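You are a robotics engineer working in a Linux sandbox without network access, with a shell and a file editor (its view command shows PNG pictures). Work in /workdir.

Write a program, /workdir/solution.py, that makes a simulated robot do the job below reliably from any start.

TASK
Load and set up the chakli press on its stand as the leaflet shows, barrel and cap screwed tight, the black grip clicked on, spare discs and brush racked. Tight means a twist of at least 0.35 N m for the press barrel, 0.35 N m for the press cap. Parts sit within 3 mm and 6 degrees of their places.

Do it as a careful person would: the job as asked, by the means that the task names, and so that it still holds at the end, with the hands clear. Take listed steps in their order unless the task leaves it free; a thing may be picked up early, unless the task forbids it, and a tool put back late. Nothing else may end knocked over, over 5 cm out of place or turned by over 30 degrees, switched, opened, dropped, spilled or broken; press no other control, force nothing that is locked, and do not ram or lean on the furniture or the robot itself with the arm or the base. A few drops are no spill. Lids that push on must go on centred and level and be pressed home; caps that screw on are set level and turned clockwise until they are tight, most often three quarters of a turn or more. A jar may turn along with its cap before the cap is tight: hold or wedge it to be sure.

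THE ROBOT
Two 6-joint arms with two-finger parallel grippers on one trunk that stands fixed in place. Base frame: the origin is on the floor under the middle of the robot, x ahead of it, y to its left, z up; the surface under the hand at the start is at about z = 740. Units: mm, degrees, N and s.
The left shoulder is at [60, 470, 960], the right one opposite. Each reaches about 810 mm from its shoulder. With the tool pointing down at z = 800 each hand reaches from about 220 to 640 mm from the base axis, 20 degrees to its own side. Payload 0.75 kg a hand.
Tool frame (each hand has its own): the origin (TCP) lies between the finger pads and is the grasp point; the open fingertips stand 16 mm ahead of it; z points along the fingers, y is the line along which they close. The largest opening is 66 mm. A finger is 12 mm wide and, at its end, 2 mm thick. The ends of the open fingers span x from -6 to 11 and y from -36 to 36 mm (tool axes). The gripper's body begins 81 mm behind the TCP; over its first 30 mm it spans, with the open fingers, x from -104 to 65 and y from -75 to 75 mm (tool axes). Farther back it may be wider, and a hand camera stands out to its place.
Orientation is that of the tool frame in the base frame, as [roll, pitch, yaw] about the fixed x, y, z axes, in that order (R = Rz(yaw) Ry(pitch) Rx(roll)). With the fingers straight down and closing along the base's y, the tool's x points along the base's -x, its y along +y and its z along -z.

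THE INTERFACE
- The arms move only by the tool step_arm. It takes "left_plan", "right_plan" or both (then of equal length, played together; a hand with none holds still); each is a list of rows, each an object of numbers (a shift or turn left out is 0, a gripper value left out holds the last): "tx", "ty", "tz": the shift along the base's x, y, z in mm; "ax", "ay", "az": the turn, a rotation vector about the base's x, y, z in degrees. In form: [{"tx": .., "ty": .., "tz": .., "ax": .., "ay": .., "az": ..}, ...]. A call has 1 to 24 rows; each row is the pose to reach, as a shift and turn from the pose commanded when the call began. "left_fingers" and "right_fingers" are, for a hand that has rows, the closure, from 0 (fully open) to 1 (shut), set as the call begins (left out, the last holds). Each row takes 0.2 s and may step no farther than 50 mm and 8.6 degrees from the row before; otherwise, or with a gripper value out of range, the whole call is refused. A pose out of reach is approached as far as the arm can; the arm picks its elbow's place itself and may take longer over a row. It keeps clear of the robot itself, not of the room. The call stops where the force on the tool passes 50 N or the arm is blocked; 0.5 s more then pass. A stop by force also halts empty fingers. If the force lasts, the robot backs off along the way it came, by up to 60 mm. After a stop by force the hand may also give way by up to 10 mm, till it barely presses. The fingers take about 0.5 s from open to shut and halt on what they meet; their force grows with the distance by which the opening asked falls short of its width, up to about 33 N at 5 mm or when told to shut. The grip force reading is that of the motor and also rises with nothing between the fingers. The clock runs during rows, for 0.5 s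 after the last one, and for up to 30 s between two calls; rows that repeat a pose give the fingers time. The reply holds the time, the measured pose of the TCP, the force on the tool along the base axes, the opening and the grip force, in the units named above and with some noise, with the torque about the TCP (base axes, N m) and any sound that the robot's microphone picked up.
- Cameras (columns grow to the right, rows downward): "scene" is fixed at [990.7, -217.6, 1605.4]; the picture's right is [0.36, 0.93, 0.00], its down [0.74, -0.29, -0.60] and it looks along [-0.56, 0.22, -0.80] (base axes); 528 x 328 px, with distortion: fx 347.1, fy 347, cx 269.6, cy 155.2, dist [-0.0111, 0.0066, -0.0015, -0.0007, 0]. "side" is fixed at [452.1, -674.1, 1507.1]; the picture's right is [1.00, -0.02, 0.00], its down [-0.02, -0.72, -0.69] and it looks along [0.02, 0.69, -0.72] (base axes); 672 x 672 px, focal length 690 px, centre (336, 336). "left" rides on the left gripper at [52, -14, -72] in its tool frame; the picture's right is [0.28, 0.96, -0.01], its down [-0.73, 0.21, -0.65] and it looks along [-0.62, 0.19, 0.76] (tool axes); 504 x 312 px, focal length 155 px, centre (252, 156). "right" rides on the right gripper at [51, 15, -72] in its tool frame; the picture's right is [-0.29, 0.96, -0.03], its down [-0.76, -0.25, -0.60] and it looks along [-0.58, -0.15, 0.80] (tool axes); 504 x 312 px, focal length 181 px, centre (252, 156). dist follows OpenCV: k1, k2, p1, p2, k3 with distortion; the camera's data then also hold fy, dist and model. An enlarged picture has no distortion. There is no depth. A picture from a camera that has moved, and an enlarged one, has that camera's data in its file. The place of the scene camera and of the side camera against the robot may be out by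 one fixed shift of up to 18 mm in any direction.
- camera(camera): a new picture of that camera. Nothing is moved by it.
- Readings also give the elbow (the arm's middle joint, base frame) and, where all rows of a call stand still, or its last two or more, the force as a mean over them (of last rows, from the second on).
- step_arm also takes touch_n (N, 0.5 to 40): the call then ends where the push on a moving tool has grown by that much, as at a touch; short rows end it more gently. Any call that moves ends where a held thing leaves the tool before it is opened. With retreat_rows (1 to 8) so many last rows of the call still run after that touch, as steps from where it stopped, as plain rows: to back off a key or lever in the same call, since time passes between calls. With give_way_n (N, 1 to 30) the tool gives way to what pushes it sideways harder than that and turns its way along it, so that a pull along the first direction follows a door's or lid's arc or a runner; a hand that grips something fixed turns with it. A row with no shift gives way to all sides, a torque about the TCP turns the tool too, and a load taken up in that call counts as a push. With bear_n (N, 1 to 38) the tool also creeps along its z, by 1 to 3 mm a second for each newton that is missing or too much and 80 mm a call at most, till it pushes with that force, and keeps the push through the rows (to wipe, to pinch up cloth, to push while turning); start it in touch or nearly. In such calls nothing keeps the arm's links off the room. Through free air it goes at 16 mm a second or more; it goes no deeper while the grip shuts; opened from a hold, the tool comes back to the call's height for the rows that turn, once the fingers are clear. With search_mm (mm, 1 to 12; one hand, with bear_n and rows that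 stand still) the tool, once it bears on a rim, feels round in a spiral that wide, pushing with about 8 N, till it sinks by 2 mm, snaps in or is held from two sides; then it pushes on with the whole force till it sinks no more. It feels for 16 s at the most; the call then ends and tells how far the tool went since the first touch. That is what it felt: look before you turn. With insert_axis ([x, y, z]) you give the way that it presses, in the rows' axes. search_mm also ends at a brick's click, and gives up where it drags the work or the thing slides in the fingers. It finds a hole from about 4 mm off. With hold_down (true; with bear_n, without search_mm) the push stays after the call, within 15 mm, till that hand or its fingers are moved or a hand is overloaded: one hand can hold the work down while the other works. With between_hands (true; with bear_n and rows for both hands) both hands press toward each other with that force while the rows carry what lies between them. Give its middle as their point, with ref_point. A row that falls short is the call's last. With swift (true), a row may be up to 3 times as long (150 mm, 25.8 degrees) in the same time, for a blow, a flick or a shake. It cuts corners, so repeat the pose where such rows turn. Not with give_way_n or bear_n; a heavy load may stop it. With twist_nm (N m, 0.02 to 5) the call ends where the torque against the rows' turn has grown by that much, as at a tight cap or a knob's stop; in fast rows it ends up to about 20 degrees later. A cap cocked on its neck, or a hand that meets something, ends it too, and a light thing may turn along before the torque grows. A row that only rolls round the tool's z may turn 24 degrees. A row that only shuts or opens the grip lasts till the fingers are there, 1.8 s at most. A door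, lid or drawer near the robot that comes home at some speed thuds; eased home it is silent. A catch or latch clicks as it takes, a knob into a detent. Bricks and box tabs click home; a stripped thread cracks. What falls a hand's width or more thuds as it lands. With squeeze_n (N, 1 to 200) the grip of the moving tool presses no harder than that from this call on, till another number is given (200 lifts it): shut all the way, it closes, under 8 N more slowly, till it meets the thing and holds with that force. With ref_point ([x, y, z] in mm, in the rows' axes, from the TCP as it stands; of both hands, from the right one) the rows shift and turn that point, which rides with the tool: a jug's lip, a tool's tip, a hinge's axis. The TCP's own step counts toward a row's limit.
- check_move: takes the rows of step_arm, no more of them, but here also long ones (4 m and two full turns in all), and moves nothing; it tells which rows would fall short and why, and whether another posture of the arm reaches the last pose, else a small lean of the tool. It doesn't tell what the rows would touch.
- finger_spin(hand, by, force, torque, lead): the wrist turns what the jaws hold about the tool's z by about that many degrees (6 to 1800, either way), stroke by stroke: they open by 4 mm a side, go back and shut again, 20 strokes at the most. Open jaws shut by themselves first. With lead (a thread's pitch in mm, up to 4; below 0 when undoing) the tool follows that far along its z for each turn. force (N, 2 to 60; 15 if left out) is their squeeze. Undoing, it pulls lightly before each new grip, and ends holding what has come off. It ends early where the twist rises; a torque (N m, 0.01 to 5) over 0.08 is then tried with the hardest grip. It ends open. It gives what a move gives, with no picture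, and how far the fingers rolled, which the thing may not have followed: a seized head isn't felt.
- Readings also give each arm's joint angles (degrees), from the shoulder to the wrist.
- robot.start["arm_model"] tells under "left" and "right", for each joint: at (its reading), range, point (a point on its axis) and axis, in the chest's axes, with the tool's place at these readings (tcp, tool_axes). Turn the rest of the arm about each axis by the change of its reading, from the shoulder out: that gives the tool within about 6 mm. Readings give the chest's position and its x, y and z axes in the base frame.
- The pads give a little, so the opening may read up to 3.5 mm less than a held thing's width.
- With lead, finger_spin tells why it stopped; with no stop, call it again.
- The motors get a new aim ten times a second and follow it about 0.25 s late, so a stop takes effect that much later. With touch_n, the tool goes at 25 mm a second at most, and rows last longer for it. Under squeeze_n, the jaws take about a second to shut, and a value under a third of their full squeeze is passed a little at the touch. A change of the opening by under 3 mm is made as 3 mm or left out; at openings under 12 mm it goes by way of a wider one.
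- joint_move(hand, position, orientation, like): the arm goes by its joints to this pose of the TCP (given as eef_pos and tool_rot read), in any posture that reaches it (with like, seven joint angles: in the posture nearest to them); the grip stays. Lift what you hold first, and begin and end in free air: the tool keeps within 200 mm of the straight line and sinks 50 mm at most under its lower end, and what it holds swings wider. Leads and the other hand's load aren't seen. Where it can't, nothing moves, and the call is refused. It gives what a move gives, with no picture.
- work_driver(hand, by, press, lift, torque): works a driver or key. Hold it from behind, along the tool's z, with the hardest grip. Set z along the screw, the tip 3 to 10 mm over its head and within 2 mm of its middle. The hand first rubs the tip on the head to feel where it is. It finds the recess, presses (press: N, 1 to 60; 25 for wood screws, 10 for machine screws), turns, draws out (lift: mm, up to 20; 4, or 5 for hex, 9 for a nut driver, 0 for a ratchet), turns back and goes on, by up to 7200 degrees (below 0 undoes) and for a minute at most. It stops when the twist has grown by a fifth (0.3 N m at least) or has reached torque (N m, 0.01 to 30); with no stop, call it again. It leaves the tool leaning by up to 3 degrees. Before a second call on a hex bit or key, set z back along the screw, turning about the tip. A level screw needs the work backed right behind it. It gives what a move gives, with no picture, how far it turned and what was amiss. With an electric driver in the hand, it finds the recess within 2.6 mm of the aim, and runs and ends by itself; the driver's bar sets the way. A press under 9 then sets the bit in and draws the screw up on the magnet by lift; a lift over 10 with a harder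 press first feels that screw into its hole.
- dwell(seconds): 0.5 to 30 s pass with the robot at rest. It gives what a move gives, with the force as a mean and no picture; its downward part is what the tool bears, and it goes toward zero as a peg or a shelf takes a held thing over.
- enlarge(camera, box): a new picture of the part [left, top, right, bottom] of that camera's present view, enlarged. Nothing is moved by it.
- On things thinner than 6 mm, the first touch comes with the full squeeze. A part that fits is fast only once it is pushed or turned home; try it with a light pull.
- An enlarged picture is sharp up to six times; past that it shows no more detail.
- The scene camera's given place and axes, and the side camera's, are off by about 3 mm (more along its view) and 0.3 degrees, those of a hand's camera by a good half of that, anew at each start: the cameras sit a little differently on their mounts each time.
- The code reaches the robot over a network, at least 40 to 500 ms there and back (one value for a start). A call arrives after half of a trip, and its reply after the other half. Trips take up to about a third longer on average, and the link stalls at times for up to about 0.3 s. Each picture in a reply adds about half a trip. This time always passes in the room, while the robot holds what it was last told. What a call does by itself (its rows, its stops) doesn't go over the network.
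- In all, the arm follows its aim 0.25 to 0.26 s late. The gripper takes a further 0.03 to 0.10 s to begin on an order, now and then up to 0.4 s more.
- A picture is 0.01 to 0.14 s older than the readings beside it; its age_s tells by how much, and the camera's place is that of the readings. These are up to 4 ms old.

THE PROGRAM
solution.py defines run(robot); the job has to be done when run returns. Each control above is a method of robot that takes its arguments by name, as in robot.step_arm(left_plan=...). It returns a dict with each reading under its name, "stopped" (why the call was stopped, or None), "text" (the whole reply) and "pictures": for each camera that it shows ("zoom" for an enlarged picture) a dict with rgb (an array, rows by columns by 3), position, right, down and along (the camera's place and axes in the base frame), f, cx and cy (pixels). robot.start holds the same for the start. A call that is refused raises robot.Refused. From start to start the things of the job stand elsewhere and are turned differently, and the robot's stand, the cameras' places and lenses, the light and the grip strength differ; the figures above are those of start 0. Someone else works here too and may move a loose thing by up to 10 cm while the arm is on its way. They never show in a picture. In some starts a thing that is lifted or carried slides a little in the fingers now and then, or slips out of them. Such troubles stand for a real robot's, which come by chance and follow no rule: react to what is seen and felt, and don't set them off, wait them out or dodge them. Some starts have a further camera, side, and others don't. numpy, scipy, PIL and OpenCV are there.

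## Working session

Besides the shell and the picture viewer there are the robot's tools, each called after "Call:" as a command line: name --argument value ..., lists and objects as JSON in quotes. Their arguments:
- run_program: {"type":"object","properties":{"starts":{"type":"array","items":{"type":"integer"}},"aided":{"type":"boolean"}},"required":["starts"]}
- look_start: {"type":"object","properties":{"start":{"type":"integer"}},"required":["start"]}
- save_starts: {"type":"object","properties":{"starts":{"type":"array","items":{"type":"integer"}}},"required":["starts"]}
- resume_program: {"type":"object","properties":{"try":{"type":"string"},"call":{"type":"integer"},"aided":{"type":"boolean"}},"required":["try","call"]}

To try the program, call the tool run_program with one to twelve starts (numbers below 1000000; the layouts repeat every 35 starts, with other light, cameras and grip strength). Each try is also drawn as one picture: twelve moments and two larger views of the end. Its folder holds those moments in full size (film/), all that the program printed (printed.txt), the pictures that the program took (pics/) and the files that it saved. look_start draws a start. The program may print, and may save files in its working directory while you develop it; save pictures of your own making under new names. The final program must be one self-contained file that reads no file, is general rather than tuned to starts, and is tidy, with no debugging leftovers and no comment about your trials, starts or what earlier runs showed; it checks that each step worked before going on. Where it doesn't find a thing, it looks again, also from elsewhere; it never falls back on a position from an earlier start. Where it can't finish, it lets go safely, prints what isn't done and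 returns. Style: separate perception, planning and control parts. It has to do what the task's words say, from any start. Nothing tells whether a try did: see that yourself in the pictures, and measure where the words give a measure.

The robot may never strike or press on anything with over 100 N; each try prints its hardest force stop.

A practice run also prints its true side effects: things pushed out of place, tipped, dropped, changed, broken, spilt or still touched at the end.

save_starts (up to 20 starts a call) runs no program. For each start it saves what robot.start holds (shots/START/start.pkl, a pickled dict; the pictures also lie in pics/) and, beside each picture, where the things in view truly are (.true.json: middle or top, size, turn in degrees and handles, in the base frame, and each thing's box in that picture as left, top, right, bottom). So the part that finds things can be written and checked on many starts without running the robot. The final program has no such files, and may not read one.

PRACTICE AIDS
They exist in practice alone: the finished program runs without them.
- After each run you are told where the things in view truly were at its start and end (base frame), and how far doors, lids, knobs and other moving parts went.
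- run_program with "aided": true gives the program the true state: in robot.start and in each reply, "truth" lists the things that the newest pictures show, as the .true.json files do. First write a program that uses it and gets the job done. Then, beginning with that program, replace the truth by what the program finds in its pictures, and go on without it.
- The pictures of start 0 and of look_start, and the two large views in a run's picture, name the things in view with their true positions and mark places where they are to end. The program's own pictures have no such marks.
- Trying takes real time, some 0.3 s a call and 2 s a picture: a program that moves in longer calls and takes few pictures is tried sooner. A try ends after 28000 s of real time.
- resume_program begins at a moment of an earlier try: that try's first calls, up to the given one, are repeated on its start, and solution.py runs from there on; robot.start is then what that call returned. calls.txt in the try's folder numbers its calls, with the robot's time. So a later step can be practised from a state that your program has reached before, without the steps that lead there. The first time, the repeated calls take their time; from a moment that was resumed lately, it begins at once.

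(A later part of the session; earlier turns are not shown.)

```bash
cd /workdir && ls && wc -l src/*.py
```

```text
build.py
dd.py
dev.py
devhead.py
devtail.py
dn.py
e.py
ed.py
exp
hs.py
lg
lint.py
lt.py
mont.py
mp.py
mv.py
ovs
ph
pics
pk.py
pl.py
pp
raw.py
rb.py
rs
runs
shots
solution.py
src
start0
ta.py
tc.py
th.py
tl.py
tm.py
tr.py
tru.py
tw.py
tx.py
ty.py
tz.py
v
   242 src/a_head.py
   207 src/b_models.py
   268 src/c_edges.py
   101 src/d_kinematics.py
   126 src/e_calibration.py
   330 src/f_scene.py
   382 src/g_planning.py
   215 src/h_control.py
   202 src/i_looking.py
   367 src/j_skills.py
   281 src/z_job.py
  2721 total
```

```bash
cd /workdir && cat src/j_skills.py
```

```text
# ============================================================================ control: handling

HOVER = 16.0    # how high over its first rim a part is held to be looked at
PECKS = np.array([0 * X, 0 * X, 1.4 * X, -1.4 * X, Y, -Y])   # round a rim; widest along the camera's view
LEAST_TWIST = 0.42      # the twist that the task asks for, with the wrist's own friction


def holding(arm):
    """Whether the fingers stand as far apart as the part that they took is wide."""
    width = arm.hold.width * arm.load.scale
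    return max(0.55, width - (12 if arm.load.kind.soft else 4.5)) < arm.gap < width + 3


class Hands(Scout):
    """The skills: take, carry, put in, let go, screw, click on."""

    def take(self, move):
        """Close the fingers on a part. Tells whether it did, or found the part elsewhere and needs a new plan."""
        part, arm = move.part, move.arm
        if not self.approach(move):
            return False
        tool, width = part.pose @ move.grasp, move.hold.width * part.scale
        self.close_in(arm, tool, move.hold.depth + 9, abs(opening(move.hold, part.scale) - width) / 2)
        if move.hold.grounded:
            arm.line_to(shift(-Z * 1.5) @ tool, 10, force=-3 * Z)
        slide = inverse(tool) @ arm.pose
        if move.hold.inside:
            arm.widen(width)
        else:
            arm.set_gap(0, rows=4, squeeze_n=4 if part.kind.soft else 200)
        say("  closed", part.name, "gap", arm.gap, "of", width, difference(slide, np.eye(4)))  # DEV
        arm.load, arm.hold = part, move.hold
        arm.grasp = move.grasp @ motion(difference(slide, np.eye(4)) * [1, 0, 1, 0, 1, 0])
        if not holding(arm):
            raise Mishap(f"the fingers did not close on the {part.name}")
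        return True

    def seize(self, move):
        """Take a part that has to be where it was last seen. Returns the arm."""
        if not self.take(move):
            raise Mishap(f"the {move.part.name} is not where it was")
        return move.arm

    def approach(self, move):
        """Bring the open hand over a part, with two looks on the way. Tells whether it lies about as planned."""
        part, arm = move.part, move.arm
        if not np.isfinite(move.cost):
            raise Stuck(f"the {part.name} cannot be reached")
        planned, gap = part.pose, opening(move.hold, part.scale)
        self.travel(arm, backed_off(arm, part.pose @ move.grasp, 80))
        if abs(arm.gap - gap) > 3:
            arm.set_gap(gap, squeeze_n=200)
        views = []
        for distance in (35, None):
            views.append(arm.look(np.vstack(part.solids()), 12))
            if not self.see(part, views, edge_on=move.hold.flat):
                self.refind_stand() if part is self.scene.stand else self.refind(part)
                return False
            if (np.array(part.offset(part.pose, planned)) > 8).any():
                return False
            if distance:
                arm.line_to(backed_off(arm, part.pose @ move.grasp, distance), 80)
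        return True

    def see(self, part, views, edge_on):
        """Bring a part's pose up to date from pictures. Seen edge on, it takes its height from what it stands on."""
        scene = self.scene
        if part is scene.stand:
            return self.see_stand(views[-1], 8)
        if edge_on and abs(sunk := scene.sunk(part, part.pose)) < 6:
            part.pose = shift(Z * sunk) @ part.pose
        sigmas = (3, 3, 0 if edge_on else 2.5, 3, 3, 6)
        found = scene.refine(part, views[-1:], 8, sigmas)
        if found.good and len(views) > 1 and part.offset(found.pose, part.pose)[0] < 3:
            part.pose = found.pose
            found = scene.refine(part, views, 0, sigmas)
        found.score += part.kind.ragged
        if found.good:
            part.pose = part.settled(found.pose)
        return found.good

    def close_in(self, arm, tool, above, play):
        """Bring the open fingers down round a part."""
        for _ in range(3):
            self.settle(arm, shift(Z * above) @ tool, min(2.5, 0.5 * play))
            arm.line_to(tool, 20)
            if length((arm.pose - tool)[:3, 3]) > 1.5:
                arm.line_to(tool, 10)
            if length((arm.pose - tool)[:3, 3]) < 3:
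                return
        raise Mishap("the fingers did not get round the part")

    @staticmethod
    def settle(arm, tool, tolerance, tries=4):
        """Come down to a pose in free air, again if the joints stick too far beside it."""
        for attempt in range(tries):
            if attempt:
                arm.line_to(shift(Z * 5) @ tool, 30, rest=0)
            arm.line_to(tool, 15 if attempt else 40)
            say("   settle", difference(arm.pose, tool))  # DEV
            if length((arm.pose - tool)[:2, 3]) < tolerance:
                break

    def check_load(self, arm):
        """See how the part sits in the fingers. Returns by how many mm it has slid."""
        part, tool = arm.load, arm.pose
        if not holding(arm):
            raise Mishap(f"the {part.name} has slipped out")
        before = part.pose = tool @ inverse(arm.grasp)
        squash = min(1, (arm.gap + 1) / (arm.hold.width * part.scale)) if part.kind.soft else 1
        wobble = 0 if arm.hold.flat or part.kind.soft else 1.5
        found = match_held(part, arm.look(np.vstack(part.solids()), 10), tool, squash, wobble)
        say("  held", part.name, found.score, int(found.shown), arm.gap, carry(found.pose - part.pose, part.middle) @ arm.pose[:3, :3], difference(found.pose, part.pose)[3:] @ arm.pose[:3, :3])  # DEV
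        if found.good:
            part.pose, arm.grasp = found.pose, inverse(found.pose) @ tool
        elif found.score < 0.3:
            raise Mishap(f"the {part.name} is not in the fingers as it was taken")
        return np.linalg.norm(carry(part.pose - before, part.shape.corners), axis=1).max()

    def bring(self, arm, goal, height):
        """Carry the held part over a pose. Returns the turn, of those that leave it the same, that it has there."""
        for _ in range(3):
            alike = self.planner.best_alike(arm, goal)
            if alike is None:
                raise Mishap(f"the {arm.load.name} cannot be set down as it is held")
            self.travel(arm, arm.chain.within_reach(shift(Z * (height + HOVER)) @ goal @ alike @ arm.grasp, 20), 120)
            if self.check_load(arm) < 5:
                break
        return alike

    def pass_rim(self, arm, place, spread, depth):
        """Lower the held part `depth` mm past a rim that it meets within `spread` mm of this place, if it goes in."""
        for aside in carry(turn(Z * heading((place @ arm.grasp)[:, 0])), spread * PECKS):
            tool = place @ arm.grasp
            aim = shift(aside) @ tool
            self.settle(arm, shift(Z * 4) @ aim, 1.2, 2)
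            for deep in range(3, depth + 7, 3):
                arm.line_to(shift(-Z * deep) @ aim, 12, learn=False)
                sunk = (tool - arm.pose)[2, 3]
                say("   rim", 0, deep, difference(arm.pose, tool)[:3] @ self.scene.stand.pose[:3, :3], difference(arm.pose, tool)[3:])  # DEV
                if sunk > depth:
                    return True
                if deep - sunk > 3:
                    break
            arm.line_to(shift(Z * 9) @ aim, 30)
            if self.check_load(arm) > 8:
                break
        return False

    @staticmethod
    def set_down(arm, tool, slack):
        """Lower the held part till it rests, pushing if that is over `slack` mm short. Tells whether it came near."""
        for push in (2, 5, 8):
            arm.line_to(shift(-Z * 1.5) @ tool, 30, force=-push * Z)
            say("   down", push, difference(arm.pose, tool))  # DEV
            if (arm.pose - tool)[2, 3] < slack:
                return True
        return (arm.pose - tool)[2, 3] < slack + 5

    @staticmethod
    def push_home(arm, tool):
        """Push the held part down a bore that grips it, with little more force than that takes."""
        push = 0
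        for _ in range(30):
            short = (arm.pose - tool)[2, 3]
            if short < 0.8 or push > 28:
                break
            aim = max(short - 6, 0)
            arm.line_to(shift(Z * aim) @ tool, 20, force=-push * Z)
            say("   push", push, arm.force[2], difference(arm.pose, tool))  # DEV
            push += np.clip(0.6 * ((arm.pose - tool)[2, 3] - aim), -1, 3)

    def push_in(self, arm, tool, depth):
        """Push the held part so deep into a bore that may grip it. Tells whether it entered."""
        self.settle(arm, shift(Z * (depth + 3)) @ tool, 0.8)
        arm.load.mounted = True
        self.push_home(arm, tool)
        arm.load.mounted = (arm.pose - tool)[2, 3] < depth - 4
        return arm.load.mounted

    def push_on(self, part, seat, holds):
        """Set a part upright and home that is in its bore already, where lifting it would take the press along."""
        move, _ = self.planner.stroke(part, holds)
        arm = self.seize(move)
        tool = min(seat @ part.symmetries @ arm.grasp, key=lambda tool: length(difference(tool, arm.pose)[3:]))
        arm.line_to(shift(Z * max((arm.pose - tool)[2, 3], 0)) @ tool, 15, learn=False)
        self.push_home(arm, tool)
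        self.let_go(arm)

    def hang(self, arm, tool, slack):
        """Hold a part still at a pose, or as much higher as the fingers need to open. Tells whether it got there."""
        fingers = carry(tool, hand_points(round(arm.gap), arm.side))
        room = 3.5 if arm.load.kind.soft else 1.2
        tool = shift(Z * max(0, Relief(self.scene, arm.load).overlap(fingers, 0) + room)) @ tool
        self.settle(arm, tool, 0.7, 10)
        if (arm.pose - tool)[2, 3] < -0.5:
            arm.line_to(shift(Z * 0.5) @ tool, 10)
        return (arm.pose - tool)[2, 3] < slack

    def let_go(self, arm, drop=0.0):
        """Open the fingers, little by little if the part has a drop to fall, and draw back to where the hand sees it."""
        part, tool = arm.load, arm.pose
        part.pose, arm.load = shift(-Z * drop) @ tool @ inverse(arm.grasp), None
        if not drop:
            arm.exert(tool)
        else:
            arm.widen(arm.hold.width * part.scale + 1)
            if part.kind.soft:
                arm.line_to(shift(Z * 10) @ tool, 30)
        arm.set_gap(opening(arm.hold, part.scale), rows=3)
        arm.line_to(arm.chain.within_reach(shift(Z * 25) @ tool, 20), 40)
        self.travel(arm, backed_off(arm, tool, 85), 100)

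    def level_in(self, disc, ring):
        """Free a disc that has caught on the ring's top: the socket bears it while the ring slides from under it."""
        stand, overhang = self.scene.stand, unit((disc.centre - ring.centre) * [1, 1, 0])
        way = carry(stand.pose, (SOCKET + Z * 7) * stand.scale) - ring.pose[:3, 3]
        arm = self.seize(self.planner.shifting(ring, way))
        home, ring.mounted = arm.pose, False
        before, after = way - 3 * overhang, way + 7 * overhang
        for stage in (Z * 40, before + Z * 26, before, after, after + Z * 26, Z * 40):
            arm.line_to(shift(stage) @ home, 25)
        if not (self.pass_rim(arm, shift(Z * 7) @ ring.pose, 1, 3) and self.set_down(arm, home, 2)):
            raise Mishap(f"the {ring.name} did not go back in")
        ring.mounted = True
        self.let_go(arm)

    def put_aside(self, arm, place):
        alike = self.bring(arm, place, 14 * (arm.load.kind is DISC))
        self.set_down(arm, place @ alike @ arm.grasp, 4)
        self.let_go(arm)

    def lay_down(self, arm):
        """Put what a hand holds on a free place, going by feel."""
        arm.load.pose = arm.pose @ inverse(arm.grasp)
        place = self.planner.resting_place(arm)
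        if place is not None:
            tool = place @ self.planner.best_alike(arm, place) @ arm.grasp
            self.travel(arm, arm.chain.within_reach(shift(Z * 25) @ tool, 20), 120)
            self.set_down(arm, tool, 4)
        self.let_go(arm)

    def end_stroke(self, arm):
        part, seated = arm.load, arm.load.pose
        self.let_go(arm)
        part.pose = seated
        self.check_stand(arm)

    def screw(self, part, tightening):
        """Turn a part down its thread, stroke by stroke, until it has borne the twist long enough."""
        beats = tightening.beats
        for _ in range(20):
            part.pose = part.settled(part.pose)
            move, angle = self.planner.stroke(part, tightening.holds)
            arm = self.seize(move)
            begun = arm.q[5]  # DEV
            if self.spin(arm, angle):
                beats = self.tighten(arm, tightening, beats)
            say("  stroke", part.name, arm.name, angle, begun - arm.q[5], beats)  # DEV
            self.end_stroke(arm)
            if beats <= 0:
                return
        raise Stuck(f"the {part.name} does not get tight")

    @staticmethod
    def spin(arm, angle):
        """Turn the held part clockwise down its thread. Tells whether the twist has risen."""
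        start = arm.pose
        axis = (start @ inverse(arm.grasp))[:3, 3]
        arm.exert(start, 3)
        path = [shift(-Z * LEAD * a / 360) @ turn(-Z * a, axis) @ start for a in np.linspace(0, angle, 60)[1:]]
        reply = arm.follow(arm.chain.solve(np.array(path)), 34, force=-3 * Z, twist_nm=0.2)
        return bool(reply["stopped"]) or arm.torque[2] > 0.2

    @staticmethod
    def tighten(arm, tightening, beats):
        """Keep up the twist on the held part for some beats, or till it turns on or slips far. Returns those left.

        A beat in which the pads slip counts the less, the weaker the twist was.
        """
        start, turned = arm.pose, 0
        axis = (start @ inverse(arm.grasp))[:3, 3]
        asked = wanted = tightening.twist
        for _ in range(3 * tightening.beats + 10):
            arm.exert(shift(Z * (arm.pose - start)[2, 3]) @ turn(-Z * turned, axis) @ start, tightening.push, asked)
            turned = difference(start, arm.pose)[5]
            beats -= np.interp(arm.torque[2], [LEAST_TWIST, 0.82 * wanted], [0, 1])
            asked = min(asked + np.clip(0.5 * (wanted - arm.torque[2]), -0.3, 0.07), 1.3 * wanted)
            say("   twist", turned, arm.torque[2], arm.force[2], (arm.pose - start)[2, 3])  # DEV
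            if beats <= 0 or turned > 32:
                break
        return beats

    def click_on(self, grip, rod):
        """Press the grip home while the other hand pinches the rod, which spares the dough."""
        cost, holder, pinch, presser, press = self.planner.brace(rod, carry(grip.pose, Z * GRIP_HEIGHT * grip.scale))
        say("brace", cost, holder.name, holder.chain.solve(pinch).round(), pinch[:3, 2], presser.chain.solve(press).round())  # DEV
        if not np.isfinite(cost):
            raise Stuck("the press cannot be reached with both hands")
        holder.set_gap(WIDEST, squeeze_n=200)
        presser.set_gap(0, squeeze_n=200)
        self.travel(holder, pinch @ shift(-Z * 60))
        try:
            self.pinch(holder, pinch, ROD_WIDTH * grip.scale)
            pinched, self.active = holder.pose, None
            self.travel(presser, presser.chain.within_reach(shift(Z * 25) @ press, 20), 120)
            self.press(presser, press)
            holder.line_to(shift(Z) @ pinched, 15, force=2 * Z)
            say("  lifted", difference(holder.pose, pinched))  # DEV
        finally:
            if self.active is presser:
                self.park()
            self.active = holder
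            holder.set_gap(WIDEST, rows=3)
            holder.line_to(pinch @ shift(-Z * 60), 60)

    @staticmethod
    def pinch(arm, tool, width):
        """Reach level for an upright rod and close on it, a little higher or lower if the fingers meet something."""
        for higher in (0, 2, -2, 4):
            for _ in range(4):
                arm.line_to(shift(Z * (higher + 4)) @ tool @ shift(-Z * 6), 50, rest=0)
                arm.line_to(shift(Z * higher) @ tool, 15)
                say("   pinch", difference(arm.pose, tool)[:3] @ tool[:3, :3])  # DEV
                if length((arm.pose - tool)[:3, 3] - Z * higher) < 1.5:
                    break
            arm.set_gap(0, rows=4)
            say("   pinched", arm.gap, difference(arm.pose, tool)[:3] @ tool[:3, :3])  # DEV
            if abs(arm.gap + 1 - width) < 3:
                return
            arm.set_gap(WIDEST, rows=3)
        raise Mishap("the fingers did not close on the plunger's rod")

    def press(self, arm, tool):
        """Push down with the shut fingers, harder and harder until there is a snap."""
        self.settle(arm, shift(Z * 5) @ tool, 1.5)
        arm.line_to(tool, 15, force=-2 * Z)
        for push in range(4, 47, 3):
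            if arm.snapped or arm.force[2] > 37 or (tool - arm.pose)[2, 3] > 11:
                break
            arm.exert(shift(Z * (arm.pose - tool)[2, 3]) @ tool, push)
            say("   press", push, arm.force[2], difference(arm.pose, tool)[:3])  # DEV
        arm.exert(arm.pose)
        arm.line_to(arm.chain.within_reach(shift(Z * 25) @ tool, 20), 40)

    def drag_stand(self, arm, way):
        """Slide the stand in short steps, pulling the harder the more it lags. Tells whether it went along."""
        start, pull, gone = arm.pose, 11 * unit(way), 0
        for _ in range(int(length(way) / 10) + 7):
            aim = shift(unit(way) * min(gone + 12, length(way))) @ start
            arm.line_to(aim, 40, force=pull - (3 + 0.4 * length(pull)) * Z)
            lag, gone = (aim - arm.pose)[:3, 3], (arm.pose - start)[:3, 3] @ unit(way)
            pull += 0.18 * lag * [1, 1, 0]
            say("  dragged", lag, pull, arm.gap, arm.force)  # DEV
            if lag[2] < -3.5 or length(pull) > 25 or gone > length(way) - 4:
                break
        self.release_stand(arm)
        return gone > 5

    def release_stand(self, arm):
        stand, before = self.scene.stand, self.scene.stand.pose
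        self.let_go(arm)
        after, stand.pose = stand.pose, before
        self.scene.move_stand(shift([*after[:2, 3], before[2, 3]]) @ turn(Z * heading(after[:, 0])))
        self.refind_stand()
```

```bash
cd /workdir && cat src/z_job.py
```

```text
# ============================================================================ the job

@dataclass
class Step:
    """One picture of the leaflet. A place is given as a part that is already there and a point in its frame."""
    part: Part
    rims: list          # the places where the part meets a rim on its way down
    seat: tuple
    drop: float = 0.0   # how far above its seat it is let go, where the fingers cannot follow it down
    slack: float = 2.0  # how far short of its seat it may rest before it is screwed or pressed home
    snug: bool = False  # whether the bore past its rim may grip it
    attitude: np.ndarray = field(default_factory=lambda: np.eye(4))
    done: bool = False


def leaflet_steps(scene):
    stand, middle = scene.stand, POCKET * [1, 1, 0]
    ring, star, barrel, dough, plunger, wing, cap, grip, brush = scene.parts[len(SLOTS):]
    scene.parts[:len(SLOTS)] = sorted(scene.parts[:len(SLOTS)], key=lambda disc: disc.centre[0])
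    on_edge = turn(Y * 90) @ shift(-scene.parts[0].middle)
    return [*(Step(disc, [(stand, slot + Z * 22.5)], (stand, slot + Z * 9), attitude=on_edge)
              for disc, slot in zip(scene.parts, SLOTS)),
            Step(ring, [(stand, middle)], (stand, POCKET)),
            Step(star, [], (ring, Z * 5.6), drop=14.5),
            Step(barrel, [(ring, Z * RING_HEIGHT)], (ring, Z * 8), slack=6.5),
            Step(dough, [(barrel, Z * 85)], (barrel, Z * 0), drop=49.5, slack=5),
            Step(plunger, [(barrel, Z * 88)], (barrel, Z * 58.2), slack=1, snug=True),
            Step(wing, [(barrel, Z * 87.3)], (barrel, Z * 70.2), attitude=turn(Z * 1.5)),
            Step(cap, [(plunger, Z * 71), (plunger, Z * 57), (barrel, Z * 88)], (barrel, Z * 76.5), slack=7),
            Step(grip, [(plunger, Z * 88)], (plunger, Z * 74), slack=3.5),
            Step(brush, [(stand, SOCKET + Z * 18)], (stand, SOCKET), slack=4)]


class Job(Hands):
    """Works through the leaflet, checks each step and tries it again after a mishap."""

    steps = ()
    berth = None    # where the stand was put for the work
    vain_pulls = 0  # how often in a row the stand has been pulled without going along

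    def work(self):
        self.persist(self.get_bearings)
        self.steps = leaflet_steps(self.scene)
        self.persist(self.arrange_stand)
        self.order_discs()
        sequels = {BARREL: self.screw_barrel, DOUGH: self.retighten_barrel, WING: self.check_plunger,
                   CAP: self.screw_cap, GRIP: self.click_grip}
        for step in self.steps:
            if step.part.kind is DISC and SKIP_DISCS:  # DEV
                continue  # DEV
            for arm in self.arms:
                arm.snapped = False
            self.persist(self.mount, step)
            if step.part.kind in sequels:
                self.persist(sequels[step.part.kind], step)
            step.done = True

    def persist(self, action, *arguments):
        for _ in range(6):
            try:
                self.recover()
                return action(*arguments)
            except Mishap as mishap:
                say("MISHAP", mishap)  # DEV
                reason = str(mishap)
        raise Stuck(reason)

    def step_of(self, kind):
        return next(step for step in self.steps if step.part.kind is kind)

    def recover(self):
        """After something went wrong: empty the hands, find what has fallen or got lost, and fetch the stand back."""
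        for arm in self.arms:
            part = arm.load
            if part and not self.unload(arm):
                self.find_fallen(part)
        if self.steps and self.scene.missing():
            self.find_missing()
        if self.berth is not None and length(self.scene.stand.centre - self.berth) > 20:
            self.arrange_stand()

    def unload(self, arm):
        """Let go of a part where that is safe. Tells whether it was still in the fingers."""
        if arm.load is self.scene.stand:
            self.release_stand(arm)
        elif arm.load.mounted:
            self.end_stroke(arm)
        elif holding(arm):
            self.lay_down(arm)
        else:
            self.let_go(arm)
            return False
        return True

    def find_fallen(self, part):
        """Find a part that has left the fingers: in its seat, if it hung over that, or round about."""
        last_seen = part.centre
        step = next(step for step in self.steps if step.part is part)
        seat = self.place_of(step, step.seat)
        if length((carry(seat, part.middle) - last_seen)[:2]) < 15:
            part.pose = seat
            if self.inspect(part):
                part.mounted = self.is_in(step)
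                return
        self.refind(part, last_seen)
        part.mounted = self.is_in(step)

    def place_of(self, step, place, above=0.0):
        base, point = place
        scene = self.scene
        spot = carry(base.pose, point * scene.scale) + Z * above * scene.scale
        return shift(spot) @ turn(Z * heading(scene.stand.pose[:, 0])) @ step.attitude

    def sits(self, step, slack=0.0):
        """Whether a part was last seen at its place, or no more than `slack` above it."""
        part, seat = step.part, self.place_of(step, step.seat)
        off = carry(part.pose - seat, part.middle)
        say("SITS", part.name, carry(inverse(self.scene.stand.pose), part.pose[:3, 3]) / part.scale, off, part.offset(part.pose, seat)[1])  # DEV
        return (length(off[:2]) < (5 if part.kind.soft else 3) and -3 < off[2] < max(2.5, slack + 1)
                and part.offset(part.pose, seat)[1] < 6)

    def is_in(self, step):
        """Whether a part was last seen where it needs no lifting: at its place, or with its foot in a snug bore."""
        if not step.snug:
            return self.sits(step, step.slack)
        off = (step.part.pose - self.place_of(step, step.rims[0]))[:3, 3]
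        return length(off[:2]) < 6 and off[2] < -3

    def arrange_stand(self):
        """Slide the stand to where both hands reach it well, after clearing its way; a long way in several pulls."""
        stand, planner = self.scene.stand, self.planner
        for _ in range(9):
            way, blockers = planner.stand_shift()
            say("stand shift", way, [b.name for b in blockers], planner.stand_cost(stand.pose), planner.stand_cost(shift(way) @ stand.pose))  # DEV
            move = min([Move(np.inf), *(planner.clearing(part, planner.room_for_press(way)) for part in blockers)], key=COST)
            while not blockers and length(way) > 9 and not np.isfinite((move := planner.shifting(stand, way)).cost):
                way = 0.6 * way
            if not np.isfinite(move.cost) or self.vain_pulls > 1:
                break
            if not self.take(move):
                continue
            if blockers:
                self.put_aside(move.arm, move.stopover)
                continue
            self.vain_pulls += 1
            if self.drag_stand(move.arm, way):
                self.vain_pulls = 0
        self.berth = stand.centre

    def order_discs(self):
        """Fill the slots toward the hand that takes the discs, so that the last one can serve to pass them on."""
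        discs = self.steps[:len(SLOTS)]
        shoulder = self.handier(discs[0].part.centre).chain.shoulder
        first, last = (length(self.place_of(step, step.seat)[:3, 3] - shoulder) for step in (discs[0], discs[-1]))
        if first < last:
            self.steps[:len(SLOTS)] = discs[::-1]

    def fetch(self, step):
        part = step.part
        for _ in range(8):
            move = self.planner.move(part, self.place_of(step, step.seat, step.drop))
            np.isfinite(move.cost) and say("STEP", move.part.name, move.cost, move.arm.name, move.hold.spot, move.hold.toward, move.stopover is not None and move.stopover[:3, 3], move.arm.chain.solve(move.part.pose @ move.grasp).round())  # DEV
            if self.take(move):
                if move.stopover is None:
                    return move.arm
                self.put_aside(move.arm, move.stopover)
        raise Mishap(f"the {part.name} could not be taken")

    def see_base(self, arm, step):
        """With the part in hand, see exactly where the things are that it has to meet. Tells whether they stayed."""
        scene, hover = self.scene, arm.pose
        bases = [base for base in dict([*step.rims, step.seat]) if base.kind in (RING, BARREL)]
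        lookout = self.planner.lookout(arm, [scene.stand, *bases])
        aside = length((lookout - hover)[:3, 3]) > 1
        say("  lookout", (lookout - hover)[:3, 3] @ hover[:3, :3])  # DEV
        if aside:
            self.travel(arm, lookout, 120)
        if not self.check_stand(arm):
            return False
        for base in bases:
            found = scene.refine(base, [arm.look(np.vstack(base.solids()), 6)], sigmas=(1.5, 1.5, 0.6, 0, 0, 2))
            if found.good and found.shown > 90:
                base.pose = found.pose
        if aside:
            self.travel(arm, hover, 120)
        return True

    def put_in(self, arm, step, spread):
        seat = self.place_of(step, step.seat, step.drop)
        height = (self.place_of(step, step.rims[0]) - seat)[2, 3] if step.rims else 0
        alike = self.bring(arm, seat, height)
        if not self.see_base(arm, step):
            return False
        seat = self.place_of(step, step.seat, step.drop) @ alike
        if step.snug:
            return self.push_in(arm, seat @ arm.grasp, height)
        for base, point in step.rims:
            depth = 8 if base.kind is PLUNGER else 3    # the plunger gives way on the dough
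            if not self.pass_rim(arm, self.place_of(step, (base, point)) @ alike, spread, depth):
                return False
        return (self.hang if step.drop else self.set_down)(arm, seat @ arm.grasp, step.slack)

    def mount(self, step):
        part, seat = step.part, self.place_of(step, step.seat)
        if part.kind is STAR and not part.mounted and length((part.centre - seat[:3, 3])[:2]) < 14:
            self.level_in(part, self.scene.part(RING))
            part.pose = seat
            self.persist(self.mount, self.step_of(RING))
        elif not part.mounted:
            arm = self.fetch(step)
            if not any(self.put_in(arm, step, spread) for spread in (0.8, 1.3, 0.8, 1.8)):
                raise Mishap(f"the {part.name} did not go in")
            part.mounted = True
            self.let_go(arm, step.drop * part.scale)
        elif step.snug and not self.sits(step):
            self.push_on(part, seat, BY_PIN)
        if not self.inspect(part):
            self.refind(part)
        part.mounted = self.is_in(step)
        if not self.sits(step, step.slack):
            raise Mishap(f"the {part.name} does not sit in its place")
        if part.kind in (RING, BARREL):
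            part.pose = part.settled(part.pose)

    def check_plunger(self, _):
        """The plunger has to be upright for the cap, and the wing grip may have brushed it."""
        self.mount(self.step_of(PLUNGER))

    def screw_barrel(self, step):
        self.screw(step.part, BARREL_HOME)
        if not (self.inspect(step.part) and self.sits(step)):
            raise Mishap("the barrel is tight short of its seat")
        step.part.pose = step.part.settled(step.part.pose)

    def retighten_barrel(self, _):
        """The dough's weight settles the star disc, which eases the barrel on it."""
        self.screw(self.scene.part(BARREL), BARREL_AGAIN)

    def screw_cap(self, step):
        wing, plunger = self.scene.part(WING), self.scene.part(PLUNGER)
        self.screw(step.part, CAP_HOME)
        if not (self.inspect(step.part, wing) and self.sits(step)):
            raise Mishap("the cap is tight short of its seat")
        wing.pose = wing.settled(wing.pose, 10)
        if not self.sits(self.step_of(WING)):
            raise Stuck("the wing grip has turned along with the cap")
        plunger.pose = shift([*step.part.pose[:2, 3], plunger.pose[2, 3]])
        self.inspect(plunger)

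    def click_grip(self, step):
        grip, cap = step.part, self.scene.part(CAP)
        if not any(arm.snapped for arm in self.arms):
            self.click_on(grip, carry(cap.pose, Z * CAP_HEIGHT * cap.scale) + Z * 3)
        if not (self.inspect(grip) and self.sits(step) and any(arm.snapped for arm in self.arms)):
            raise Mishap("the black grip did not click on")

    def finish(self):
        """Leave nothing in the fingers, and the hands clear of the work."""
        for _ in range(4):
            try:
                for arm in self.arms:
                    if arm.load:
                        self.unload(arm)
                return self.park()
            except (Mishap, Stuck) as trouble:
                reason = str(trouble)
        for arm in self.arms:
            arm.set_gap(WIDEST)
        raise Stuck(reason)


def run(robot):
    job = Job(robot)
    for action in (job.work, job.finish):
        try:
            action()
        except (Mishap, Stuck) as trouble:
            undone = [step.part.name for step in job.steps if not step.done] if job.steps else ["the whole job"]
            print(f"Stopped, because {trouble}. Not done: {', '.join(undone or ['parking the hands'])}.")
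```

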